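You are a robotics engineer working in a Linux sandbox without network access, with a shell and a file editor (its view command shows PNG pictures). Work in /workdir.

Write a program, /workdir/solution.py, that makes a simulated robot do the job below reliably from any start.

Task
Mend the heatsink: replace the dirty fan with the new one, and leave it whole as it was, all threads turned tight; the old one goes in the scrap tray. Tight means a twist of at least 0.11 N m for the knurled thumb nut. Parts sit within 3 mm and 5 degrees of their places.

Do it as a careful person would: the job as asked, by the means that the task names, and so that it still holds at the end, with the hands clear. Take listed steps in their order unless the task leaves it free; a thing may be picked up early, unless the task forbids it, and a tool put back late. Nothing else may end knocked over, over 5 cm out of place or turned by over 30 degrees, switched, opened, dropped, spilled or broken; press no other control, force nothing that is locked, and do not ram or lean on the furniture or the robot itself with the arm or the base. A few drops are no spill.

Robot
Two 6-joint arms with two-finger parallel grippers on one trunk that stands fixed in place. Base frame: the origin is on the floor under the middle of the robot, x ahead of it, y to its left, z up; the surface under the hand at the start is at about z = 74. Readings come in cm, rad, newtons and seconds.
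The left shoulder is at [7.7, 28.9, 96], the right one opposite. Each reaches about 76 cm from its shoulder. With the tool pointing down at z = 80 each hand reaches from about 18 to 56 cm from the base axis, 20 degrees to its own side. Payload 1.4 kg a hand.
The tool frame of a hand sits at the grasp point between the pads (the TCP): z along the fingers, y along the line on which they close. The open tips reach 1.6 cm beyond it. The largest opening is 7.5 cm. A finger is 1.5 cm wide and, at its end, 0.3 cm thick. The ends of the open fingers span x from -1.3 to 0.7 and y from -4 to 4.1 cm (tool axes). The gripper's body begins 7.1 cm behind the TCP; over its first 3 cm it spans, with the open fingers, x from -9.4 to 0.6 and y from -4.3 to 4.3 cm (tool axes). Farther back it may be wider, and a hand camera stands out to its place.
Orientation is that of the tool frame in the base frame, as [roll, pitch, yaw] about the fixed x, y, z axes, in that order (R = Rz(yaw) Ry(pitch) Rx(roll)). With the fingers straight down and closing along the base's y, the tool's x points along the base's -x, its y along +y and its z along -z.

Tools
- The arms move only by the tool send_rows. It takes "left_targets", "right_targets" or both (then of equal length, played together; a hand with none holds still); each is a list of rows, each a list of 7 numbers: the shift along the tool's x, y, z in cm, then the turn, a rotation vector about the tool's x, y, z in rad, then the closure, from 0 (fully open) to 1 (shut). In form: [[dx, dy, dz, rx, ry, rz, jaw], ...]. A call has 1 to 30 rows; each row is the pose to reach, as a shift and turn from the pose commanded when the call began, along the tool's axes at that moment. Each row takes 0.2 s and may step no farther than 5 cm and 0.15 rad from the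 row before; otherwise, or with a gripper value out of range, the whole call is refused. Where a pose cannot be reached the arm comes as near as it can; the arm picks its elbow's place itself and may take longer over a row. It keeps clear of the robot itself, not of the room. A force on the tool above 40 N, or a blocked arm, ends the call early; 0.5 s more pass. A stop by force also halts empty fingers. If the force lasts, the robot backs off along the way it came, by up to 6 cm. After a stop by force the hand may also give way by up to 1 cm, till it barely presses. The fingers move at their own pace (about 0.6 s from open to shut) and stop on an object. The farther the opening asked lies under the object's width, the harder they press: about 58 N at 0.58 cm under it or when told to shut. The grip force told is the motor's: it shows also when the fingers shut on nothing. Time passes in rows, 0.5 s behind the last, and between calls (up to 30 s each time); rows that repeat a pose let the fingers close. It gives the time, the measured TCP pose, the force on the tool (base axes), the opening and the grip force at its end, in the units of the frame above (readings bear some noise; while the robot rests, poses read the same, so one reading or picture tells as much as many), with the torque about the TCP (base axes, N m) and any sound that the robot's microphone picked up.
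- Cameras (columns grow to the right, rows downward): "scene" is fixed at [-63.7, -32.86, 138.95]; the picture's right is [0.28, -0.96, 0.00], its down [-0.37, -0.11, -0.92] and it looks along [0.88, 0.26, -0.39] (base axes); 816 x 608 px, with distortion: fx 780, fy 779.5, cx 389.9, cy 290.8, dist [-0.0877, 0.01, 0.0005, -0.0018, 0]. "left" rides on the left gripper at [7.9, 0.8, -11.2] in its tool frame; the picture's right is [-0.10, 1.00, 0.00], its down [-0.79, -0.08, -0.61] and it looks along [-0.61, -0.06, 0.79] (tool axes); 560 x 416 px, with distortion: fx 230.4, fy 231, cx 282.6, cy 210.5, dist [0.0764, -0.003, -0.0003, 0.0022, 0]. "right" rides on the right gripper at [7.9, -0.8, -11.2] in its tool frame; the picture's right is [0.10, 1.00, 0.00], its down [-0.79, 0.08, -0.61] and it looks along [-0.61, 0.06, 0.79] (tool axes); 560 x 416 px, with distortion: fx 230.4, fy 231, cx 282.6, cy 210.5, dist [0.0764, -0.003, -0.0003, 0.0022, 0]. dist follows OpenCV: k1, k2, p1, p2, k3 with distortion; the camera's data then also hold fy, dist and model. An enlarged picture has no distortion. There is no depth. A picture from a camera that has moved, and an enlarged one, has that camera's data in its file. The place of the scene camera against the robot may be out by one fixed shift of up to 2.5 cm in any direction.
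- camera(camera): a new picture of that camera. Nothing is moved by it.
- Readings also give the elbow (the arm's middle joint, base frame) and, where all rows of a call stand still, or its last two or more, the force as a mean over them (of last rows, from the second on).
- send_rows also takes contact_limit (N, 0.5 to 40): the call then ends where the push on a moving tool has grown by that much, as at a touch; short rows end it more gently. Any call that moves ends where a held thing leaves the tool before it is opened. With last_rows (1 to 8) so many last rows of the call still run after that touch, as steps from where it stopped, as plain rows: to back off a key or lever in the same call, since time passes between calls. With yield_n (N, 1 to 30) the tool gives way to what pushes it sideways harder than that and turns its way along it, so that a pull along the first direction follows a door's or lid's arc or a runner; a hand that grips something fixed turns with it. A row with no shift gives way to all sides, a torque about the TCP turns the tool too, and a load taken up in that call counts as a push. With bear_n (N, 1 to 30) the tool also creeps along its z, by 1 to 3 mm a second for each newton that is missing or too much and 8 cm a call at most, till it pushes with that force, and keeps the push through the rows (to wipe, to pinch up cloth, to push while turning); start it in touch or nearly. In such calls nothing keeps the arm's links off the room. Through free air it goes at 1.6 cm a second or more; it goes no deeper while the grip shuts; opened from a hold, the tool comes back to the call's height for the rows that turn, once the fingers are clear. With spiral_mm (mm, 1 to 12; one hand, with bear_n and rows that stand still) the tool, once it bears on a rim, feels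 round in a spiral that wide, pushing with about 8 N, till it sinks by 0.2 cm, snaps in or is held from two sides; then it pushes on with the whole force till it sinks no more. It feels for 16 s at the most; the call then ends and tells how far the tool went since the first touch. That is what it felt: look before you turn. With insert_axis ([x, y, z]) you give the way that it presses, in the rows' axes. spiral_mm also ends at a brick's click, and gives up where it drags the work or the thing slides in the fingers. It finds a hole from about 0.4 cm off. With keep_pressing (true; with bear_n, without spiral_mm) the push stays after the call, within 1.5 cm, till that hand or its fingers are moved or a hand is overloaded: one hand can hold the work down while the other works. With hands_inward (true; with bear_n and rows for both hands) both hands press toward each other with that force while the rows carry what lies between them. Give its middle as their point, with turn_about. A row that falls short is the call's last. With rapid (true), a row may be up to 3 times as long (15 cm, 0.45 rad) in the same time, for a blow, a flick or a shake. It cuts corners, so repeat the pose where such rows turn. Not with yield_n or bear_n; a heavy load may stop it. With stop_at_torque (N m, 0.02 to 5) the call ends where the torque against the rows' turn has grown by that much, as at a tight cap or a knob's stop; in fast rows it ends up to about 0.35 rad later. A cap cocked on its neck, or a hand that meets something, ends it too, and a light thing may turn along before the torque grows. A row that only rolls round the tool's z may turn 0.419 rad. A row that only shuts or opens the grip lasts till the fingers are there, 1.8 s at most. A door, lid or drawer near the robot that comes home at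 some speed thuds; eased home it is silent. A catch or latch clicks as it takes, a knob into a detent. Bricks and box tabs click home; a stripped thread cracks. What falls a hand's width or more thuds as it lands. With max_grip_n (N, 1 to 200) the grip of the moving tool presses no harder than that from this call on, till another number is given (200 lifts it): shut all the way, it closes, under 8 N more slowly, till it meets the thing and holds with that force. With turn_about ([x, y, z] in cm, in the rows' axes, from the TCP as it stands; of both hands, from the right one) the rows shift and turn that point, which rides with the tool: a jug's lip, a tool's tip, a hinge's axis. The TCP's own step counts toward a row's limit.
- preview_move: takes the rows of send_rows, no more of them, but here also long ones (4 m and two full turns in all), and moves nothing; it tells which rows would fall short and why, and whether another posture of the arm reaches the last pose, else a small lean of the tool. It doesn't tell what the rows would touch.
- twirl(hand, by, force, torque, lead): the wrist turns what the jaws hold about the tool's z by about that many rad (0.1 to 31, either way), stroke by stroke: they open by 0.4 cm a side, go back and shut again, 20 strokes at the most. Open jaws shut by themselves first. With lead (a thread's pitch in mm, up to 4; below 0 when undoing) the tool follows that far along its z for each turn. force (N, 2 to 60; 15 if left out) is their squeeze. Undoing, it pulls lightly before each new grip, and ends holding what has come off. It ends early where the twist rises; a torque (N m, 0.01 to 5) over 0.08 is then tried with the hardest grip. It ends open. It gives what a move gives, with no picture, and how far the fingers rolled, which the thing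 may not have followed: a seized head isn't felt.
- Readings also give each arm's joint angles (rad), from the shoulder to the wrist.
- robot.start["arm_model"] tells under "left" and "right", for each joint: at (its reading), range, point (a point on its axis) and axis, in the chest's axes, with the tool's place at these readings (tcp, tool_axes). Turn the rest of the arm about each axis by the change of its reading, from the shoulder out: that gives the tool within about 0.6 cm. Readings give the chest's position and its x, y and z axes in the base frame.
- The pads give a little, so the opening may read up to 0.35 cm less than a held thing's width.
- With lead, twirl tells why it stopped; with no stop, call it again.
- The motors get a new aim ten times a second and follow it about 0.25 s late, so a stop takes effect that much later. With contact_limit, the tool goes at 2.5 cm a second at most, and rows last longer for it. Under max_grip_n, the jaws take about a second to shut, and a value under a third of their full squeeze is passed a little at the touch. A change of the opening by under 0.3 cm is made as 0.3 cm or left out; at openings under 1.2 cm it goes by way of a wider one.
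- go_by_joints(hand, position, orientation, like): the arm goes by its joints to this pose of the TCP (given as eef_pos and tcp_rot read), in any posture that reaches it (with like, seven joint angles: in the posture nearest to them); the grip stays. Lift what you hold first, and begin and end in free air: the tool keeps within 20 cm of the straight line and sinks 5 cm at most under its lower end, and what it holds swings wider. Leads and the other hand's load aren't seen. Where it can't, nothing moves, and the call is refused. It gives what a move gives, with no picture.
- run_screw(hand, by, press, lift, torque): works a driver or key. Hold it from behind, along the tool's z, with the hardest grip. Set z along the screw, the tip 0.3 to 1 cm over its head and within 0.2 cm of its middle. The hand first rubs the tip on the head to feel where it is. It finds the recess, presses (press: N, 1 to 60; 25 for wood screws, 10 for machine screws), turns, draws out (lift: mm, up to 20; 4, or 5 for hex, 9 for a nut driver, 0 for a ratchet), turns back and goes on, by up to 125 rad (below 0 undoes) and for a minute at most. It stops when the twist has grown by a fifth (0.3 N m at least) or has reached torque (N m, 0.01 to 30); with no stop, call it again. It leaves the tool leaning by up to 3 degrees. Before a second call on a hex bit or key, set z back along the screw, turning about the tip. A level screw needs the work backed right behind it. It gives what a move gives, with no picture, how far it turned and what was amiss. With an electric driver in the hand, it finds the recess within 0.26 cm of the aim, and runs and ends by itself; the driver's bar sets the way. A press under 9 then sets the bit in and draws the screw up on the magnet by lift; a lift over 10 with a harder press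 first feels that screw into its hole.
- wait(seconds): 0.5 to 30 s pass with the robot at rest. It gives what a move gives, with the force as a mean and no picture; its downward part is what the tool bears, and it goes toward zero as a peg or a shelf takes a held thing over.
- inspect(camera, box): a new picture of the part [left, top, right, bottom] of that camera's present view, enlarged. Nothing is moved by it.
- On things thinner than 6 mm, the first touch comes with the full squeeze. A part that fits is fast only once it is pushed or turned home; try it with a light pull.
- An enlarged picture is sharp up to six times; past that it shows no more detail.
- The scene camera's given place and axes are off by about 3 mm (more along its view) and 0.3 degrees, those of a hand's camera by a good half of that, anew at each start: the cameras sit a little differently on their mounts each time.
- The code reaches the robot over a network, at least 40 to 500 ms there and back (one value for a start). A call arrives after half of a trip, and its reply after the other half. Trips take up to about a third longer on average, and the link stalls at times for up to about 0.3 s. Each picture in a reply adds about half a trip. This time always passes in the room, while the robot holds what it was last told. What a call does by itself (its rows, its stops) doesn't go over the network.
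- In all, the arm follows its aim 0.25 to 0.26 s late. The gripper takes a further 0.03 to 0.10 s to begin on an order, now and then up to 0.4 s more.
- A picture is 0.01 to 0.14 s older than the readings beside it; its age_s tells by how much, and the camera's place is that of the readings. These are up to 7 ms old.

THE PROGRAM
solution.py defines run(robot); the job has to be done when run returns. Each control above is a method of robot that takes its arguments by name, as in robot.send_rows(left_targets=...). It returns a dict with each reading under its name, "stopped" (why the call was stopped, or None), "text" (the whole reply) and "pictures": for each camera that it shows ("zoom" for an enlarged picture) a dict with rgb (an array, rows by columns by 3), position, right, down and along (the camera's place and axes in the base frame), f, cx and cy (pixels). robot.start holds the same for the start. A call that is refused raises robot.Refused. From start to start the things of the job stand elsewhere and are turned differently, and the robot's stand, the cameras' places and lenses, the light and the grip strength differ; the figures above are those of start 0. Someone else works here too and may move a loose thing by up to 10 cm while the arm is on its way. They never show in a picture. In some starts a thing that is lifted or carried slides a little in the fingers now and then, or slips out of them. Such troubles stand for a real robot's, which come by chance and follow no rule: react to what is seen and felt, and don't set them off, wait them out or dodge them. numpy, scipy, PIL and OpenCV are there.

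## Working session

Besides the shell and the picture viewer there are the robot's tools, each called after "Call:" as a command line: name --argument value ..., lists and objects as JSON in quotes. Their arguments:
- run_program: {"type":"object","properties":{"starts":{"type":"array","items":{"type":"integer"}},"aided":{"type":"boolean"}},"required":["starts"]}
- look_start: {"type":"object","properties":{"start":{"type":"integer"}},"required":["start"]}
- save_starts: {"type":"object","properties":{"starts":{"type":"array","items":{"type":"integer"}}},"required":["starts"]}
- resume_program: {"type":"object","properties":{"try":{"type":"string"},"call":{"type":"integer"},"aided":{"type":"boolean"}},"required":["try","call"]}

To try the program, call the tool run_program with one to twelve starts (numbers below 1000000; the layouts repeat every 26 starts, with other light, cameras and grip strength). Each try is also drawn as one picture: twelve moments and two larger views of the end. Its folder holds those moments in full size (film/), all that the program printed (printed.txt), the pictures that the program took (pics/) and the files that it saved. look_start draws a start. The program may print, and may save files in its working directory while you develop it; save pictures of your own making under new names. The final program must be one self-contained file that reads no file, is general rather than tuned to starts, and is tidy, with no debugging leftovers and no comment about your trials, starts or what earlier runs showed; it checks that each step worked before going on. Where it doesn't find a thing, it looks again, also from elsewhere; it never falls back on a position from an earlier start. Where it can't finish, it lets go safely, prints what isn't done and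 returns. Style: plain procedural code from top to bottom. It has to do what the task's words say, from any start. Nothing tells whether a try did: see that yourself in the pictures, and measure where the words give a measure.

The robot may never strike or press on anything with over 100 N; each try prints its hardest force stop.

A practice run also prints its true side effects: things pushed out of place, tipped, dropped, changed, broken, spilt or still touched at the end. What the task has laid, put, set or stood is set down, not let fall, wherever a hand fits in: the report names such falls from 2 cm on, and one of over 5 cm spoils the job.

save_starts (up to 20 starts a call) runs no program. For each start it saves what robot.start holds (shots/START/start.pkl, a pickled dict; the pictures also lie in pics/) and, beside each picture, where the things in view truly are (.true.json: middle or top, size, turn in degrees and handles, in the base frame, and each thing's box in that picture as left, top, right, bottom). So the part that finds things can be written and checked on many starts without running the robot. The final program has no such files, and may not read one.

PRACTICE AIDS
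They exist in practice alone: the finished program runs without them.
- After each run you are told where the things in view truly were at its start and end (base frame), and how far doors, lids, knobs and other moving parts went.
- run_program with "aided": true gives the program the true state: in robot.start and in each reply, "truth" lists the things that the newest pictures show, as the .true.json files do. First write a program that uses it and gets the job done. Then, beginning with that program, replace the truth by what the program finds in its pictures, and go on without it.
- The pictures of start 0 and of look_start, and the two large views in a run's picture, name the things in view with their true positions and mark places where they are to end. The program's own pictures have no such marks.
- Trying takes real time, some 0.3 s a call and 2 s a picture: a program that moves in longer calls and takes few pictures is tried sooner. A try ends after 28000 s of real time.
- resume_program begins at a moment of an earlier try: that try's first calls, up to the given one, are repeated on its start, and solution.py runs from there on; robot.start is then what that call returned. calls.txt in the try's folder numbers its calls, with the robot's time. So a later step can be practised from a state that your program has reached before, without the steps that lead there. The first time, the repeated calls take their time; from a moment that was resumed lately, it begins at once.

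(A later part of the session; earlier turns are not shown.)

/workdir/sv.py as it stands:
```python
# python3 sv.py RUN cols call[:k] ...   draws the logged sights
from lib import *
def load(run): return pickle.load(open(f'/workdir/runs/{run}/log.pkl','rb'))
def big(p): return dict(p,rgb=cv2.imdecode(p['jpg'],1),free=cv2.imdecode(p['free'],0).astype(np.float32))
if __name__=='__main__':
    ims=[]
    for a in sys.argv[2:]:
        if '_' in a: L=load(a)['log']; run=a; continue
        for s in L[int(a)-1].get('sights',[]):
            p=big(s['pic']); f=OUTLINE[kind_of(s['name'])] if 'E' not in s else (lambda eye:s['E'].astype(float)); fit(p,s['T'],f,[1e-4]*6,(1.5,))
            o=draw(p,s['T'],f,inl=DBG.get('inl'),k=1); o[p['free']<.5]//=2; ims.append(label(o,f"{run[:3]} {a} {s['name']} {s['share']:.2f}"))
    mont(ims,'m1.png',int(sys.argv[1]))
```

```bash
cd /workdir; cat src/d_arm.py
```

```text
# ---------------------------------------------------------------- the arms
# The arms are not where they read. A Kalman filter learns their errors, and the heatsink's place,
# from every picture of the heatsink's base plate.

JOINTS = [0, 1, 3, 4, 5, 6]
PER_ARM = 36


def reading(reply, hand):
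    return pose(Rotation.from_euler('xyz', reply[hand + '_tcp_rot']).as_matrix(), reply[hand + '_eef_pos'])


def camera_pose(picture):
    return rigid([picture['right'], picture['down'], picture['along']], picture['position'])


def setup(robot):
    S.update(robot=robot, errors=np.zeros(2 * PER_ARM + 3), doubt=np.eye(2 * PER_ARM + 3), things={}, detours=[],
             shelf=SHELF_FRONT, bare=np.zeros(MAP_PLACES.shape[:2], bool), clutter=np.zeros(MAP_PLACES.shape[:2]))
    for i, hand in enumerate(HANDS):
        lens, tool = robot.start['pictures'][hand], reading(robot.start, hand)
        mount = inv(tool) @ camera_pose(lens)
        S[hand] = dict(name=hand, model=robot.start['arm_model'][hand], lens=lens, given=mount, mount=mount,
                       columns=np.arange(PER_ARM) + i * PER_ARM, command=tool, adrift=True, width=7.5,
                       load=None, barred=[], way_back=[], looks=0, gauged=False, trained=False)
    note(robot.start)


def note(reply):
    for hand in HANDS:
        if hand + '_tcp_rot' in reply:
            S[hand].update(read=reading(reply, hand), joints=np.array(reply[hand + '_joint angles'])[JOINTS],
                           opening=reply[hand + '_opening'])
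    return reply


def call(control, **arguments):
    return note(getattr(S['robot'], control)(**arguments))


def chain(arm, joints):
    """Tool pose, Jacobian, joint axes and points on them at these joint angles."""
    model, T, axes, points = arm['model'], pose(p=(0, 0, 96)), [], []
    for i, angle in zip(JOINTS, joints):
        axis, point = unit(np.array(model['axis'][i])), np.array(model['point'][i])
        axes.append(T[:3, :3] @ axis)
        points.append(app(T, point))
        R = rotv(axis * (angle - model['at'][i]))
        T = T @ pose(R, point - R @ point)
    T, axes, points = T @ rigid(model['tool_axes'], model['tcp']), np.array(axes), np.array(points)
    return T, np.vstack([np.cross(axes, T[:3, 3] - points).T, axes.T]), axes, points


def bearing(arm, place):
    d = place[:2] - np.array(arm['model']['point'][0][:2])
    return np.degrees(np.arctan2(d[1], d[0]))


def heading(arm, T):
    """The tool's turn about the vertical, counted from the side on which the wrist can reach it."""
    ahead = bearing(arm, T[:3, 3])
    return ahead + wrap(np.degrees(np.arctan2(-T[0, 1], T[1, 1])) - ahead)


def joints_for(arm, T):
    """Joint angles for tool pose T, and how far they keep from their stops (below 0: out of reach)."""
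    ahead, sense = bearing(arm, T[:3, 3]), arm['model']['axis'][0][2]
    joints = np.array([sense * rad(ahead), 0.6, 1.3, 1.2, 1.57, sense * rad(ahead - heading(arm, T))])
    low, high = np.array(arm['model']['range'])[JOINTS].T
    for _ in range(20):
        tool, J = chain(arm, joints)[:2]
        miss = diff(T, tool)
        if abs(miss).max() < 1e-3:
            return joints, min(((joints - low) * [1, 1, 0.6, 1, 1, 1]).min(),
                               ((high - joints) * [1, 1, 1, 2, 1, 1.5]).min())
        step = np.linalg.solve(J.T @ J + 1e-9 * np.eye(6), J.T @ miss)
        joints = joints + step * min(1, 0.4 / abs(step).max())
    return joints, -1.0


def lever(offset):
    """How a small shift and turn about a point moves a frame at this offset from it."""
    A = np.eye(6)
    A[:3, 3:] = np.cross(np.eye(3), offset).T
    return A


def sensitivity(arm, joints):
    """How the tool's pose depends on the errors: the joints' offsets, scales and sag, the arm's
    stand, the tool's seat, and a part that holds only near the present posture."""
    T, J, axes, points = chain(arm, joints)
    middle = [0.5, 0.7, 1.2, 1.3, 1.57, 0]
    sag = (np.cross(points[5] - points, [0, 0, -1.0]) * axes).sum(1)
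    F = np.zeros((6, len(S['errors'])))
    F[:, arm['columns']] = np.c_[J * rad(2), J * (joints - middle) * rad(0.2), J * sag * rad(0.06),
                                 lever(T[:3, 3] - [42, 0, 80]) * np.repeat([0.5, rad(0.5)], 3),
                                 np.kron(np.eye(2), T[:3, :3]) * np.repeat([0.05, rad(0.3)], 3),
                                 np.diag([0.1, 0.1, 0.06, rad(0.15), rad(0.15), rad(0.15)])]
    return F, J


def where(arm):
    """The tool's true pose as well as it is known, with the play in the shoulder."""
    F, J = sensitivity(arm, arm['joints'])
    lag = np.linalg.solve(J, diff(arm['command'], arm['read']))[0]
    return shift(arm['read'], F @ S['errors'] - J[:, 0] * rad(0.14) * np.tanh(lag / rad(0.1)))


def aim(arm, T, rounds=2):
    """The command that takes the tool to the true pose T."""
    command = T
    for _ in range(rounds):
        command = shift(T, -sensitivity(arm, joints_for(arm, command)[0])[0] @ S['errors'])
    return command


def learn(arm, seen, information, blur=(0.01, 0.0005)):
    """Updates the errors and the heatsink's place from the pose in which it was seen, give or take blur (cm, rad).
    The other things were placed against the heatsink and follow it, unless it has really moved."""
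    sink, P = S['things']['sink'], S['doubt']
    miss = diff(seen, sink['pose'])
    H = -lever(sink['pose'][:3, 3] - where(arm)[:3, 3]) @ sensitivity(arm, arm['joints'])[0]
    H[[0, 1, 5], [-3, -2, -1]] = 1, 1, rad(3)
    noise = 0.5 * np.linalg.inv(information + 1e-3 * np.eye(6)) + np.diag(np.repeat(blur, 3)) ** 2
    surprise = miss @ np.linalg.solve(H @ P @ H.T + noise, miss)
    moved = arm['trained'] and (surprise > 40 or P[-1, -1] > 4)
    P[-3:, -3:] += np.eye(3) * (4 if moved else 1e-4)
    gain = P @ H.T @ np.linalg.inv(H @ P @ H.T + noise)
    S['errors'] += gain @ miss
    S['doubt'] = P - gain @ H @ P
    x, y, turn = S['errors'][-3:]
    middle = sink['pose'][:3, 3]
    change = pose(rz(3 * turn), middle + [x, y, 0]) @ pose(p=-middle)
    for thing in [sink] if moved else S['things'].values():
        if not thing['mounted']:
            thing['pose'] = change @ thing['pose']
    S['errors'][-3:] = 0
    S['shelf'] = SHELF_FRONT + where(arm)[0, 3] - arm['read'][0, 3]
    DBG['learn'] = (miss, surprise)


def path(arm, A, B, step):
    """Poses from A to B, at most step cm and 0.14 rad apart, that keep the wrist off its stop."""
    a, b = heading(arm, A), heading(arm, B)
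    level = rz(-a) @ A[:3, :3]
    lean, way = logr(rz(-b) @ B[:3, :3] @ level.T), B[:3, 3] - A[:3, 3]
    n = int(max(norm(way) / step, norm(lean + [0, 0, rad(b - a)]) / 0.14)) + 1
    return [pose(rz(a + (b - a) * s) @ rotv(lean * s) @ level, A[:3, 3] + way * s) for s in np.arange(1, n + 1) / n]


def send(arm, commands, step=3.0, **options):
    """Runs the arm through the commands; raises RuntimeError if it is stopped or falls short."""
    commands = [C for A, B in zip([arm['command']] + commands, commands) for C in path(arm, A, B, step)]
    while commands:
        batch, commands, start, before = commands[:30], commands[30:], arm['command'], arm['joints']
        rows = [inv(arm['command']) @ C for C in batch]
        rows = [np.r_[R[:3, 3], logr(R[:3, :3]), 1 - arm['width'] / 7.5].tolist() for R in rows]
        reply = call('send_rows', **{arm['name'] + '_targets': rows}, **options)
        arm['command'] = batch[-1]
        local, fade = arm['columns'][-6:], np.exp(-0.03 - norm(arm['joints'] - before))
        S['errors'][local] *= fade
        S['doubt'][local] *= fade
        S['doubt'][:, local] *= fade
        S['doubt'][local, local] += 1 - fade ** 2
        trouble = reply['stopped'] or next((key for key in reply if 'out of reach' in key), None)
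        if trouble:
            arm['barred'].append((batch + commands)[-1])
            trail = [start] + batch
            gaps = [norm(diff(C, arm['read']) * [1, 1, 1, 9, 9, 9]) for C in trail]
            back = [C for C, gap in zip(trail[:np.argmin(gaps)], gaps) if gap > 1][-1:]
            arm.update(command=arm['read'], adrift=True, way_back=[] if reply['stopped'] else back)
            raise RuntimeError(trouble)


def move(arm, T, step=0.4):
    send(arm, [aim(arm, T)], step)


def jaws(arm, width, force=200):
    arm['width'] = width
    send(arm, [arm['command']], max_grip_n=force)


def settle(arm, T, tolerance):
    """Takes out what the joints' friction leaves of the way to T."""
    for _ in range(4):
        miss = diff(T, where(arm))
        if norm(miss[:3]) > 1.2:
            arm['barred'].append(arm['command'])
            raise RuntimeError('the hand is held up')
        if norm(miss[:2]) < tolerance and abs(miss[2]) < 1.5 * tolerance:
            return
        send(arm, [shift(arm['command'], 0.8 * miss)] * 2)


# ---------------------------------------------------------------- getting about

# The room that the robot keeps between a hand and its own body: pairs of balls in the tool's frame.
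HAND_BALLS = np.array([(x, s * y, z, radius) for s in (-1, 1) for x, y, z, radius in (
    (-0.4, 3.3, 0.5, 1.5), (-0.5, 3.3, -0.7, 1.6), (-0.7, 3.3, -1.8, 1.8), (-1.8, 3.4, -4.3, 3.2), (-7.5, 4.3, -7, 2.5),
    (-1, 4.6, -6.7, 2.2), (8.5, 1, -11.6, 2.4), (-4.2, 0, -15, 3.8), (-4.3, 0, -23, 4.5))])


def place_of(name):
    thing = S['things'][name]
    return S['things']['sink']['pose'] @ thing['pose'] if thing['mounted'] else thing['pose']


def kind_of(name):
    return 'nut' if 'nut' in name else name


def solid(name, T, margin=0.0):
    a, b, high = SIZE[kind_of(name)]
    return app(T, corners(a + margin, b + margin, high + margin, -margin))


def pinch(point, yaw, tilt):
    """The tool leaning by tilt degrees, with the lowest corners of its fingers level with the point."""
    t = rad(tilt)
    low = max(1.58 * np.cos(t) + 0.7 * np.sin(t), 1.5 * np.cos(t) - 0.45 * np.sin(t))
    return pose(rz(yaw) @ rotv([0, -t, 0]) @ np.diag([-1.0, 1, -1]), point + rz(yaw) @ [-0.12 - 0.01 * tilt, 0, low])


def over(T, z):
    """The tool z cm higher than at T, in the plane of its fingers."""
    return shift(T, np.r_[z * unit([0, 0, 1] - T[2, 1] * T[:3, 1]), 0, 0, 0])


def hand_points(width):
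    """Points on the fingers, the gripper's body, the wrist and the camera, in the tool's frame."""
    fingers = ((0.7, 1.55, 0.3), (-0.45, 1.45, 0.3), (0.7, 0, 0.4), (-1.65, 0, 0.4), (0.7, -2.2, 1),
               (-3.6, -2.2, 1), (0.7, -4.7, 2), (-3, -4.7, 2), (-6.2, -4.7, 2), (-9.7, -5.4, 2))
    camera = ((3.5, -12), (6.2, -12.3), (9.6, -9.7), (11.3, -11.9))
    return np.array([(x, s * (width / 2 + thick), z) for s in (-1, 1) for x, z, thick in fingers]
                    + [(x, y, z) for x in (-9.4, -7, -4.4, -2, 0.6) for y in np.linspace(-4.6, 4.6, 5)
                       for z in (-7.1, -11)]
                    + [(x, y, z) for x in (-8, 0) for y in (-4, 0, 4) for z in (-15, -19, -23)]
                    + [(x, y, z) for x, z in camera for y in (-3, 0, 3)])


def rise_needed(T, points, skip=(), gap=0.8):
    """How much higher than T the points must be to clear the things by gap."""
    need = 0.0
    for name, thing in S['things'].items():
        if name not in skip and not thing['mounted'] and name not in (S['left']['load'], S['right']['load']):
            local = app(inv(pose(rz(yaw_of(thing['pose'])), thing['pose'][:3, 3])) @ T, points)
            box = (*SIZE[kind_of(name)][:2], solid(name, thing['pose'])[:, 2].max() - thing['pose'][2, 3])
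            for a, b, high in [(8, 6.5, 1), (6, 4.2, 5.8), (3.4, 3.4, 11.6)] if name == 'sink' else [box]:
                over = (abs(local[:, 0]) < a + gap) & (abs(local[:, 1]) < b + gap)
                need = max(need, high + gap - local[over, 2].min(initial=99))
    return need


def into_clutter(places):
    """How deep the places may lie in things that are on the table but not part of the job."""
    cells = np.clip((places - MAP_PLACES[0, 0])[:, :2] / MAP_CELL, 0, len(MAP_PLACES) - 1).astype(int)
    return (TABLE + S['clutter'][tuple(cells.T)] - places[:, 2])[places[:, 2] > TABLE + 2].max(initial=0)


def into_shelf(arm, command, gap, passing=False):
    """How far the hand and its load reach past the front of the robot's shelf.
    A hand that is passing up or down has to keep out from under it, too."""
    balls = HAND_BALLS
    if arm['load']:
        balls = np.vstack([balls, np.c_[solid(arm['load'], arm['held']), np.full(8, 0.5)]])
    x, _, z = app(command, balls[:, :3]).T
    beside = np.maximum(z - SHELF_TOP, 0 if passing else np.maximum(SHELF_UNDERSIDE - z, 0))
    room = (balls[:, 3] + gap) ** 2 - beside ** 2
    return (SHELF_FRONT + np.sqrt(abs(room)) - x)[room > 0].max(initial=0)


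def before_shelf(arm, T, passing=True):
    """T, drawn out from the shelf as far as needed, and in the plane of the fingers if that leads out."""
    way = np.cross(T[:3, 1], [0, 0, 1])
    way = way / way[0] if abs(way[0]) > 0.5 else np.array([1, 0, 0])
    return shift(T, np.r_[into_shelf(arm, aim(arm, T), 1.3 if passing else 0.3, passing) * way, 0, 0, 0])


def effort(arm, T, width, skip=(), rise=0.0):
    """The cost of working at T and up to rise above it; 30 or more: it collides or is out of reach."""
    if T[2, 2] > 0.35 or abs(T[2, 1]) > 0.75:
        return 200
    command = aim(arm, T, 1)
    margin = min(joints_for(arm, up(command, z))[1] for z in {0.0, rise})
    points = hand_points(width)
    hit = rise_needed(T, points, skip) + into_shelf(arm, command, 0)
    barred = any(norm(diff(command, B) * [1, 1, 0.3, 9, 9, 9]) < 2.2 for B in arm['barred'])
    grounded = app(T, points)[:, 2].min() < TABLE - 0.25
    return (100 * (margin < 0.08 or grounded) + 30 * (hit > 0) + 10 * hit + 50 * barred + 10 * max(0, 0.45 - margin)
            + abs(heading(arm, T) - bearing(arm, T[:3, 3])) / 150 + max(0, 17 - (T @ arm['mount'])[0, 3]) / 3
            + 4 * into_shelf(arm, command, 0.8, True) + min(3 * into_clutter(app(T, points)), 20))


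def eased(arm, T):
    """T, leaned outward as far as it takes to keep the wrist off its stop."""
    outward = rz(bearing(arm, T[:3, 3])) @ [0, -1, 0]
    leaning = (shift(T, np.r_[0, 0, 0, rad(a) * outward]) for a in range(0, 41, 4))
    return next((L for L in leaning if joints_for(arm, L)[1] > 0.1), T)


def lift(arm):
    send(arm, [eased(arm, before_shelf(arm, up(arm['command'], z), z > 2)) for z in (1.0, 2.0, 3.0)], 0.6)


def anchor(arm):
    """Rows count from the last command, so a hand that was stopped or kept back is given that pose outright."""
    try:
        call('go_by_joints', hand=arm['name'], position=arm['command'][:3, 3].tolist(),
             orientation=Rotation.from_matrix(arm['command'][:3, :3]).as_euler('xyz').tolist(),
             like=np.insert(arm['joints'], 2, 0).tolist())
        arm['adrift'] = False
    except S['robot'].Refused:
        arm['adrift'] = True


def go(arm, T, width=None):
    """Goes up, over whatever is in the way, and down to T. A stretched arm dips as it sets off."""
    def over_shelf(X):
        command = aim(arm, X, 1)
        return next(z for z in range(40) if not into_shelf(arm, up(command, z), 1.2, True))

    arm['adrift'] |= norm(diff(arm['read'], arm['command'])[:2]) > 0.45
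    start, points = where(arm), hand_points(max(arm['opening'], width or 0))
    if arm['load']:
        points = np.vstack([points, solid(arm['load'], arm['held'])])
    way = [start] + path(arm, start, T, 1.5)
    gaps = 1.5 + np.linspace(np.clip(4 * (1.1 - arm['joints'][2]), 0, 2), 0, len(way))
    z = np.array([X[2, 3] + max(rise_needed(X, points, gap=gap), over_shelf(X)) for X, gap in zip(way, gaps)])
    z = np.max([z, np.r_[z[1:], 0], np.r_[0, z[:-1]]], 0)
    z = np.minimum(np.maximum.accumulate(z), np.maximum.accumulate(z[::-1])[::-1])
    commands = [eased(arm, aim(arm, up(X, height - X[2, 3]))) for X, height in zip(way, z)]
    if z[0] > start[2, 3] + 0.3 or arm['adrift']:
        send(arm, commands[:1], 1.0)
    if arm['adrift']:
        anchor(arm)
    if width is not None:
        arm['width'] = width
    send(arm, commands[1:] + [eased(arm, aim(arm, T))] * 3, 1.8)


def glide(arm, T):
    """Takes a hand that is high above the table to T, turning all its joints evenly."""
    postures = np.linspace(arm['joints'], joints_for(arm, aim(arm, T))[0], 12)[1:-1]
    send(arm, [chain(arm, joints)[0] for joints in postures] + [aim(arm, T)] * 3, 1.8)


def park(arm):
    home, tool = pinch(np.array([27, 37 if arm['name'] == 'left' else -37, TABLE + 26]), 0, 0), where(arm)
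    if tool[2, 3] > TABLE + 27 and lean_of(tool) < 145:
        glide(arm, home)
    elif norm(diff(tool, home)[:3]) > 4:
        go(arm, home)


def other_arm(arm):
    return S['left' if arm['name'] == 'right' else 'right']


def travel(arm, T, width=None):
    park(other_arm(arm))
    go(arm, T, width)
```

```bash
cd /workdir; cat calls.py; python3 calls.py 085_start374 262 310 | cut -c1-200; sed -n 45,70p runs/085_start374/notes.txt | cut -c1-200
```

```text
from sv import *
L=load(sys.argv[1])['log']
for i in range(int(sys.argv[2]),int(sys.argv[3])+1):
    l=L[i-1]; r=l['r']; kw=l['kw']
    h='left' if 'left_targets' in kw or kw.get('hand')=='left' else 'right' if 'right_targets' in kw or kw.get('hand')=='right' else None
    if h: print(i,l['name'],h,len(kw.get(h+'_targets',[])),'pos',r[h+'_eef_pos'],'cmd',l['cmd'][h][:3,3],'j',np.array(r[h+'_joint angles']),'o',r[h+'_opening'],'F',r[h+'_wrist_force'],r['stopped'] or '',[(k[:22],v) for k,v in r.items() if 'reach' in k or 'sound' in k] or '')
    else: print(i,l['name'],kw)
262 inspect {'camera': 'left', 'box': [146, 0, 403, 206]}
263 inspect {'camera': 'left', 'box': [180, 48, 373, 221]}
264 send_rows left 8 pos [45.07, 5.86, 85.82] cmd [45.06  5.93 88.38] j [ 0.55  0.85  0.    1.08  1.07  1.5  -0.23] o 7.48 F [3.0, -1.8, 2.1]  
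265 inspect {'camera': 'left', 'box': [130, 0, 419, 234]}
266 inspect {'camera': 'left', 'box': [159, 67, 384, 250]}
267 send_rows left 3 pos [45.06, 5.8, 85.28] cmd [45.05  6.02 85.41] j [ 0.55  0.86  0.    1.09  1.05  1.5  -0.23] o 7.48 F [-3.9, 2.7, 0.1]  
268 send_rows left 2 pos [45.04, 5.95, 84.8] cmd [45.03  5.98 84.87] j [ 0.55  0.87  0.    1.1   1.05  1.5  -0.22] o 7.48 F [-0.5, 0.3, 0.4]  
269 send_rows left 2 pos [45.04, 6.02, 84.77] cmd [45.06  6.2  84.54] j [ 0.55  0.87  0.    1.1   1.05  1.51 -0.21] o 7.48 F [0.2, -0.2, 0.3]  
270 send_rows left 2 pos [45.02, 6.07, 84.72] cmd [45.1   6.31 84.6 ] j [ 0.55  0.87  0.    1.1   1.05  1.5  -0.22] o 7.48 F [7.0, -4.5, 1.3]  
271 send_rows left 2 pos [45.08, 6.23, 84.63] cmd [45.15  6.36 84.68] j [ 0.54  0.87  0.    1.1   1.05  1.5  -0.22] o 7.48 F [1.2, -0.1, 0.0]  
272 send_rows left 1 pos [45.09, 6.23, 84.6] cmd [45.21  6.37 84.81] j [ 0.54  0.87  0.    1.1   1.04  1.5  -0.22] o 7.48 F [1.1, -0.5, 0.9]  
273 send_rows left 1 pos [45.1, 6.27, 84.61] cmd [45.21  6.37 84.63] j [ 0.54  0.87  0.    1.1   1.05  1.5  -0.22] o 5.89 F [-6.4, 3.1, -1.0]  
274 wait {'seconds': 0.5}
275 send_rows left 1 pos [45.11, 6.27, 84.63] cmd [45.21  6.37 84.63] j [ 0.54  0.87  0.    1.1   1.05  1.5  -0.22] o 7.48 F [-0.7, 0.6, -0.5]  
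276 send_rows left 6 pos [45.02, 6.3, 87.04] cmd [45.21  6.37 84.63] j [ 0.54  0.86  0.    1.02  1.15  1.5  -0.22] o 7.48 F [2.5, -1.1, -1.4]  
277 send_rows left 2 pos [45.01, 6.19, 88.87] cmd [45.21  6.37 87.63] j [ 0.54  0.86  0.    0.95  1.22  1.5  -0.22] o 7.48 F [-8.6, 4.8, -2.4]  
278 send_rows left 15 pos [44.91, 5.77, 88.09] cmd [44.96  6.23 88.98] j [0.5  0.82 0.   1.05 1.25 1.66 1.29] o 7.48 F [1.3, -1.3, 0.8]  
279 inspect {'camera': 'left', 'box': [153, 0, 380, 216]}
280 inspect {'camera': 'left', 'box': [176, 68, 367, 235]}
281 send_rows left 8 pos [45.14, 5.74, 85.93] cmd [45.04  5.95 88.44] j [0.5  0.83 0.   1.13 1.16 1.67 1.29] o 7.48 F [0.5, -0.5, 0.8]  
282 inspect {'camera': 'left', 'box': [143, 0, 397, 237]}
283 inspect {'camera': 'left', 'box': [162, 72, 384, 252]}
284 send_rows left 4 pos [45.05, 5.69, 85.24] cmd [45.13  5.84 85.57] j [0.5  0.83 0.   1.15 1.13 1.67 1.29] o 7.48 F [0.5, 0.1, 0.7]  
285 send_rows left 2 pos [45.08, 5.75, 84.89] cmd [45.1   5.81 84.91] j [0.5  0.84 0.   1.15 1.13 1.67 1.29] o 7.48 F [2.6, -0.4, -0.5]  
286 send_rows left 2 pos [45.22, 5.9, 84.87] cmd [45.15  5.93 84.65] j [0.5  0.84 0.   1.14 1.13 1.67 1.29] o 7.48 F [-1.0, 0.5, -0.8]  
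287 send_rows left 2 pos [45.08, 5.96, 84.74] cmd [45.21  6.05 84.67] j [0.5  0.84 0.   1.15 1.13 1.67 1.29] o 7.48 F [0.8, -0.3, 0.5]  
288 send_rows left 2 pos [45.12, 5.99, 84.75] cmd [45.15  6.05 84.7 ] j [0.5  0.84 0.   1.15 1.13 1.67 1.29] o 7.48 F [0.6, 0.6, -0.1]  
289 send_rows left 1 pos [45.12, 5.99, 84.74] cmd [45.2   6.01 84.83] j [0.5  0.84 0.   1.15 1.13 1.67 1.29] o 7.48 F [-0.3, -0.5, 0.1]  
290 send_rows left 1 pos [45.16, 5.85, 84.64] cmd [45.2   6.01 84.75] j [0.5  0.84 0.   1.16 1.12 1.67 1.29] o 5.89 F [0.4, -0.5, 0.1]  
291 wait {'seconds': 0.5}
292 send_rows left 1 pos [45.17, 5.88, 84.64] cmd [45.2   6.01 84.75] j [0.5  0.84 0.   1.16 1.12 1.67 1.29] o 7.48 F [1.1, 0.4, -0.4]  
293 send_rows left 6 pos [45.13, 5.9, 87.18] cmd [45.2   6.01 84.75] j [0.5  0.83 0.   1.07 1.22 1.67 1.29] o 7.48 F [0.7, -0.2, -0.9]  
294 send_rows left 2 pos [45.06, 5.78, 88.75] cmd [45.2   6.01 87.75] j [0.5  0.82 0.   1.02 1.27 1.67 1.29] o 7.48 F [4.4, -2.1, -0.5]  
295 send_rows left 15 pos [45.0, 5.98, 88.14] cmd [45.07  5.82 88.82] j [ 0.53  0.57  0.    1.49  0.69  1.44 -0.23] o 7.48 F [1.7, -1.4, -0.2]  
296 inspect {'camera': 'left', 'box': [98, 0, 436, 200]}
297 inspect {'camera': 'left', 'box': [164, 30, 380, 211]}
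298 send_rows left 8 pos [45.13, 6.01, 85.97] cmd [45.1   5.93 88.43] j [ 0.52  0.59  0.    1.55  0.6   1.44 -0.23] o 7.48 F [1.1, 0.0, 0.6]  
299 inspect {'camera': 'left', 'box': [80, 0, 455, 223]}
300 inspect {'camera': 'left', 'box': [150, 49, 391, 233]}
301 send_rows left 4 pos [45.09, 5.95, 85.19] cmd [45.03  6.12 85.52] j [ 0.53  0.6   0.    1.57  0.58  1.44 -0.23] o 7.48 F [1.9, -1.2, 1.3]  
302 send_rows left 2 pos [44.86, 6.07, 84.78] cmd [44.98  6.04 84.89] j [ 0.52  0.6   0.    1.58  0.56  1.43 -0.23] o 7.48 F [0.5, -1.2, 0.9]  
303 send_rows left 2 pos [44.97, 6.27, 84.76] cmd [44.94  6.2  84.64] j [ 0.52  0.6   0.    1.58  0.56  1.43 -0.23] o 7.48 F [-2.2, 1.3, 0.5]  
304 send_rows left 2 pos [45.03, 6.16, 84.88] cmd [45.08  6.25 84.73] j [ 0.52  0.6   0.    1.58  0.56  1.43 -0.23] o 7.48 F [-0.7, 0.3, -1.3]  
305 send_rows left 1 pos [45.03, 6.17, 84.88] cmd [45.13  6.14 84.83] j [ 0.52  0.6   0.    1.58  0.56  1.43 -0.23] o 7.48 F [0.0, 1.0, 0.0]  
306 send_rows left 1 pos [45.15, 6.19, 85.01] cmd [45.13  6.14 84.88] j [ 0.52  0.6   0.    1.58  0.57  1.42 -0.24] o 5.56 F [4.3, -3.0, 0.1]  
307 send_rows left 9 pos [44.87, 6.2, 86.41] cmd [45.13  6.14 84.88] j [ 0.52  0.58  0.    1.54  0.63  1.42 -0.23] o 5.56 F [-3.3, 1.3, -0.9]  
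308 inspect {'camera': 'left', 'box': [90, 0, 444, 220]}
309 send_rows left 3 pos [44.73, 6.35, 88.68] cmd [44.99  6.05 86.91] j [ 0.52  0.56  0.    1.49  0.72  1.42 -0.23] o 5.56 F [-0.9, -0.6, -1.6]  
310 send_rows left 19 pos [37.18, -8.55, 80.2] cmd [44.93  6.31 89.17] j [0.88 0.81 0.   1.42 0.5  1.57 0.1 ] o 5.56 F [-1.2, 1.2, 0.2]  
[245]   stroke [ 0.14 -0.78  3.5 ] 0.68
[250]   lift 0.99
[252]   learn left [ 1.43  3.27  0.9  -0.43 -0.01  0.38] 26.23
[252]   plan second nut 0.25 left tilt 13 turn -37 goal [33.  9. 74.] 90
[255]   sight second nut held 0.65 [-0.98 -0.2  -0.27  0.01  0.26  0.  ]
[259]   sight second nut  0.70 [ 0.35  2.73  1.   -0.    0.05  0.  ]
[259]   plan guard 0.34 left tilt 7 turn 6 goal [0. 4. 1.] 0
[259]   plan guard 0.34 left tilt 7 turn 6 goal [0. 4. 1.] 0
[263]   sight guard  0.79 [-0.25  0.17  0.26 -0.49  0.15 -0.22]
[266]   sight guard  0.74 [ 0.54  1.15  0.63  0.36 -0.04  0.25]
[273]   grasp [ 0.07  1.9  -2.73]
[273] MISHAP the fingers did not close well on the guard @ set_aside lay fetch
[276]   plan guard 0.74 left tilt 7 turn 6 goal [0. 4. 1.] -90
[276]   plan guard 0.74 left tilt 7 turn 6 goal [0. 4. 1.] -90
[280]   sight guard  0.80 [-0.57 -1.54 -0.46  0.11 -0.14 -0.16]
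[283]   sight guard  0.75 [ 0.05  0.05 -0.16  0.09 -0.04 -0.03]
[290]   grasp [ 0.17 -0.55 -2.67]
[290] MISHAP the fingers did not close well on the guard @ set_aside lay fetch
[293]   plan guard 1.06 left tilt 24 turn 6 goal [0. 4. 1.] 0
[293]   plan guard 1.06 left tilt 24 turn 6 goal [0. 4. 1.] 0
[297]   sight guard  0.73 [-0.29  0.83  0.38  0.01  0.17  0.23]
[300]   sight guard  0.69 [-0.   -0.07 -0.15 -0.2  -0.02 -0.26]
[306]   grasp [1.6  1.41 1.16]
[311]   sight rest  0.96 [ 2.59 -3.66  1.42 -0.1   0.05  0.02]
[312]   sight guard held 0.75 [-0.7   0.08  0.76  0.16 -0.16  0.26]
[316]   sight guard  0.77 [ 0.36  1.35  0.11 -0.09  0.12  0.32]
```

```bash
cd /workdir; python3 calls.py 085_start366 366 410 | cut -c1-200; sed -n 66,96p runs/085_start366/notes.txt | cut -c1-200; cat short.py
```

```text
366 send_rows left 5 pos [41.05, -5.43, 80.09] cmd [41.02 -5.25 79.74] j [0.78 0.98 0.   1.08 0.84 1.53 0.03] o 7.46 F [-1.3, 0.2, -1.0]  
367 inspect {'camera': 'left', 'box': [172, 49, 380, 224]}
368 send_rows left 8 pos [41.19, -5.76, 77.98] cmd [41.17 -5.44 80.55] j [0.78 1.01 0.   1.12 0.76 1.53 0.03] o 7.46 F [-0.4, 0.1, 0.9]  
369 inspect {'camera': 'left', 'box': [158, 57, 399, 244]}
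370 send_rows left 4 pos [41.13, -5.72, 77.31] cmd [41.11 -5.51 77.62] j [0.78 1.02 0.   1.13 0.74 1.53 0.03] o 7.46 F [-0.3, -0.2, 0.7]  
371 send_rows left 2 pos [40.85, -5.52, 76.75] cmd [41.02 -5.54 76.97] j [0.78 1.03 0.   1.13 0.74 1.53 0.03] o 7.46 F [-0.7, 1.2, -0.3]  
372 send_rows left 2 pos [41.05, -5.53, 76.77] cmd [40.92 -5.41 76.69] j [0.78 1.03 0.   1.13 0.74 1.53 0.03] o 7.46 F [0.3, -0.3, 0.5]  
373 send_rows left 2 pos [41.01, -5.55, 76.76] cmd [41.07 -5.41 76.87] j [0.78 1.03 0.   1.13 0.74 1.53 0.03] o 7.46 F [1.0, -1.1, -0.2]  
374 send_rows left 2 pos [40.88, -5.47, 76.71] cmd [41.02 -5.45 77.03] j [0.78 1.02 0.   1.14 0.74 1.53 0.03] o 7.46 F [1.3, -1.3, -0.4]  
375 send_rows left 1 pos [40.94, -5.47, 76.42] cmd [40.98 -5.48 77.2 ] j [0.78 1.02 0.   1.15 0.72 1.54 0.03] o 7.46 F [3.4, -4.9, -0.8]  
376 send_rows left 1 pos [41.05, -5.3, 76.46] cmd [40.98 -5.48 76.71] j [0.78 1.02 0.   1.15 0.72 1.54 0.03] o 5.59 F [-6.0, 6.1, 0.4]  
377 wait {'seconds': 0.5}
378 send_rows left 1 pos [41.01, -5.47, 76.56] cmd [40.98 -5.48 76.71] j [0.78 1.02 0.   1.15 0.72 1.54 0.03] o 7.48 F [-2.1, 1.5, 0.2]  
379 send_rows left 6 pos [40.86, -5.37, 79.05] cmd [40.98 -5.48 76.71] j [0.78 0.99 0.   1.11 0.81 1.54 0.03] o 7.48 F [0.8, -0.8, -1.6]  
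380 send_rows left 15 pos [41.19, -5.82, 80.32] cmd [40.98 -5.48 79.71] j [0.74 1.13 0.   0.79 1.25 1.68 1.55] o 7.48 F [2.1, -0.1, 0.7]  
381 inspect {'camera': 'left', 'box': [180, 61, 374, 231]}
382 send_rows left 8 pos [41.19, -5.76, 77.99] cmd [41.15 -5.71 80.5 ] j [0.74 1.15 0.   0.84 1.19 1.68 1.56] o 7.48 F [-2.5, 1.2, 0.3]  
383 inspect {'camera': 'left', 'box': [163, 75, 387, 256]}
384 send_rows left 4 pos [41.25, -5.77, 77.46] cmd [41.28 -5.72 77.66] j [0.74 1.16 0.   0.83 1.18 1.68 1.56] o 7.48 F [-1.2, 1.6, 0.7]  
385 send_rows left 2 pos [41.3, -5.79, 76.9] cmd [41.28 -5.75 77.04] j [0.74 1.16 0.   0.85 1.15 1.68 1.56] o 7.48 F [-0.2, 0.4, 2.7]  
386 send_rows left 2 pos [41.4, -5.77, 77.03] cmd [41.37 -5.68 76.71] j [0.74 1.17 0.   0.83 1.17 1.68 1.56] o 7.48 F [-2.3, 1.0, 0.6]  
387 send_rows left 2 pos [41.41, -5.76, 77.04] cmd [41.42 -5.59 76.82] j [0.74 1.17 0.   0.83 1.17 1.68 1.56] o 7.48 F [-0.9, 0.9, 0.6]  
388 send_rows left 2 pos [41.14, -5.29, 76.43] cmd [41.39 -5.5  76.83] j [0.73 1.17 0.   0.86 1.16 1.67 1.56] o 7.48 F [1.2, -1.7, -0.4]  
389 send_rows left 1 pos [41.28, -5.47, 76.39] cmd [41.36 -5.42 76.83] j [0.73 1.17 0.   0.87 1.14 1.67 1.56] o 7.48 F [2.5, -2.8, 0.2]  
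390 send_rows left 1 pos [41.33, -5.47, 76.43] cmd [41.36 -5.42 76.43] j [0.73 1.17 0.   0.86 1.15 1.67 1.57] o 5.59 F [-1.8, 0.8, 0.3]  
391 wait {'seconds': 0.5}
392 send_rows left 1 pos [41.34, -5.57, 76.54] cmd [41.36 -5.42 76.43] j [0.73 1.17 0.   0.85 1.16 1.67 1.57] o 7.48 F [-1.3, 1.2, -0.5]  
393 send_rows left 6 pos [41.31, -5.48, 78.91] cmd [41.36 -5.42 76.43] j [0.73 1.15 0.   0.81 1.23 1.67 1.57] o 7.48 F [-0.8, 0.6, -0.7]  
394 send_rows left 1 pos [41.09, -5.43, 79.65] cmd [41.36 -5.42 79.43] j [0.73 1.14 0.   0.8  1.25 1.67 1.57] o 7.48 F [3.0, -2.8, -1.2]  
395 send_rows left 15 pos [40.94, -5.47, 79.81] cmd [41.26 -5.53 80.24] j [0.78 0.75 0.   1.56 0.33 1.54 0.04] o 7.48 F [1.3, -2.0, -0.2]  
396 inspect {'camera': 'left', 'box': [168, 23, 396, 208]}
397 send_rows left 8 pos [40.99, -5.46, 77.75] cmd [41.14 -5.43 80.28] j [0.78 0.79 0.   1.6  0.24 1.54 0.04] o 7.48 F [1.0, -1.5, 1.7]  
398 inspect {'camera': 'left', 'box': [154, 46, 407, 229]}
399 send_rows left 4 pos [40.88, -5.47, 77.16] cmd [40.85 -5.28 77.39] j [0.78 0.8  0.   1.61 0.22 1.54 0.04] o 7.48 F [0.9, 0.3, 1.6]  
400 send_rows left 2 pos [40.83, -5.3, 76.84] cmd [40.82 -5.28 76.77] j [0.78 0.8  0.   1.62 0.21 1.54 0.03] o 7.48 F [1.1, -0.4, 0.6]  
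401 send_rows left 2 pos [40.9, -5.19, 76.81] cmd [40.85 -5.05 76.46] j [0.77 0.8  0.   1.62 0.21 1.53 0.03] o 7.48 F [-0.3, -1.3, 1.4]  
402 send_rows left 1 pos [40.85, -5.06, 76.76] cmd [40.91 -4.96 76.4 ] j [0.77 0.8  0.   1.62 0.21 1.53 0.03] o 7.48 F [1.2, -1.3, 0.0]  
403 send_rows left 1 pos [40.77, -5.04, 76.69] cmd [40.91 -4.96 76.81] j [0.77 0.8  0.   1.62 0.22 1.53 0.03] o 5.56 F [-0.5, 0.1, -0.3]  
404 send_rows left 10 pos [40.75, -5.12, 78.71] cmd [40.91 -4.96 76.81] j [0.77 0.77 0.   1.59 0.29 1.53 0.03] o 5.56 F [-0.2, 1.3, -1.3]  
405 send_rows left 1 pos [40.71, -5.0, 78.81] cmd [40.85 -5.26 79.28] j [0.77 0.77 0.   1.58 0.3  1.53 0.03] o 5.56 F [-0.1, 0.7, -0.2]  
406 send_rows left 21 pos [48.42, 9.78, 86.93] cmd [40.83 -5.05 79.33] j [ 0.39  0.56  0.    1.57  0.54  1.35 -0.3 ] o 5.56 F [-3.7, 1.4, -0.5]  
407 inspect {'camera': 'left', 'box': [66, 0, 478, 207]}
408 inspect {'camera': 'left', 'box': [177, 97, 380, 234]}
409 send_rows left 5 pos [48.41, 9.84, 85.87] cmd [48.34  9.85 86.56] j [ 0.39  0.58  0.    1.6   0.5   1.34 -0.3 ] o 5.56 F [1.3, -1.6, 0.5]  
410 inspect {'camera': 'left', 'box': [62, 0, 487, 220]}
[340]   plan guard 0.53 left tilt 16 turn 0 goal [0. 4. 1.] 0
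[344]   sight guard  0.80 [-0.09  0.11  0.08 -0.04  0.02 -0.05]
[347]   sight guard  0.86 [ 0.05 -0.1  -0.04 -0.01 -0.11  0.04]
[354]   grasp [-0.59 -0.72  0.19]
[359]   sight rest  0.98 [ 1.18 -2.92  0.07 -0.1  -0.01  0.11]
[360]   sight guard held 0.81 [ 0.   -0.48  0.62  0.21  0.12  0.  ]
[364]   sight guard  0.86 [-0.02 -0.98  0.03 -0.04  0.02 -0.13]
[364]   plan guard 0.53 left tilt 16 turn -19 goal [0. 0. 9.] 0
[364]   plan guard 0.53 left tilt 16 turn -19 goal [0. 0. 9.] 0
[367]   sight guard  0.87 [-0.43 -0.52 -0.28 -0.05  0.06 -0.02]
[369]   sight guard  0.88 [-0.76 -0.15 -0.47  0.03  0.01 -0.16]
[376]   grasp [ 1.22  3.22 -4.99]
[376] MISHAP the fingers did not close well on the guard @ mount fetch
[379]   plan guard 1.21 left tilt 7 turn 70 goal [0. 0. 9.] 0
[379]   plan guard 1.21 left tilt 7 turn 70 goal [0. 0. 9.] 0
[381]   sight guard  0.86 [1.46 0.18 0.73 0.06 0.01 0.13]
[383]   sight guard  0.84 [ 0.07 -0.29 -0.23 -0.02  0.03 -0.04]
[390]   grasp [-0.06  2.24 -6.11]
[390] MISHAP the fingers did not close well on the guard @ mount fetch
[393]   plan guard 1.53 left tilt 30 turn -19 goal [0. 0. 9.] 0
[393]   plan guard 1.53 left tilt 30 turn -19 goal [0. 0. 9.] 0
[396]   sight guard  0.85 [-2.51  1.68  0.34 -0.11  0.02 -0.23]
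[398]   sight guard  0.84 [-0.22  0.07 -0.21 -0.02  0.06 -0.09]
[403]   grasp [-1.2   1.54 -0.82]
[408]   sight guard held 0.66 [ 0.19 -0.98  0.12  0.1  -0.24  0.09]
[417]   sight guard held 0.71 [-0.4   0.53  0.03  0.19  0.64 -0.34]
[417]   peck [ 1.84 -4.11  0.27] [-0.19  0.05 -0.4 ] hover [ 0.39 -0.23  0.96]
[420]   sight guard held 0.68 [ 0.06  0.1  -0.28  0.05 -0.18  0.11]
[426]   sight guard held 0.72 [-0.09 -0.32  0.13  0.56  0.54  0.14]
[426]   peck [ 0.97 -3.86 -0.09] [-0.15 -0.12  0.13] hover [-0.02  0.69  1.02]
[429]   sight guard held 0.68 [-0.04  0.57  0.02  0.33  0.27 -0.01]
def _run(robot):
    setup(robot); note_stack()
    for n in STUDS: attempt(take_off_nut,n)
    attempt(set_aside,'guard',(0,4,1.0)); attempt(mount,'guard')
    for n in STUDS: say('STEP',n); attempt(put_on_nut,n)
```

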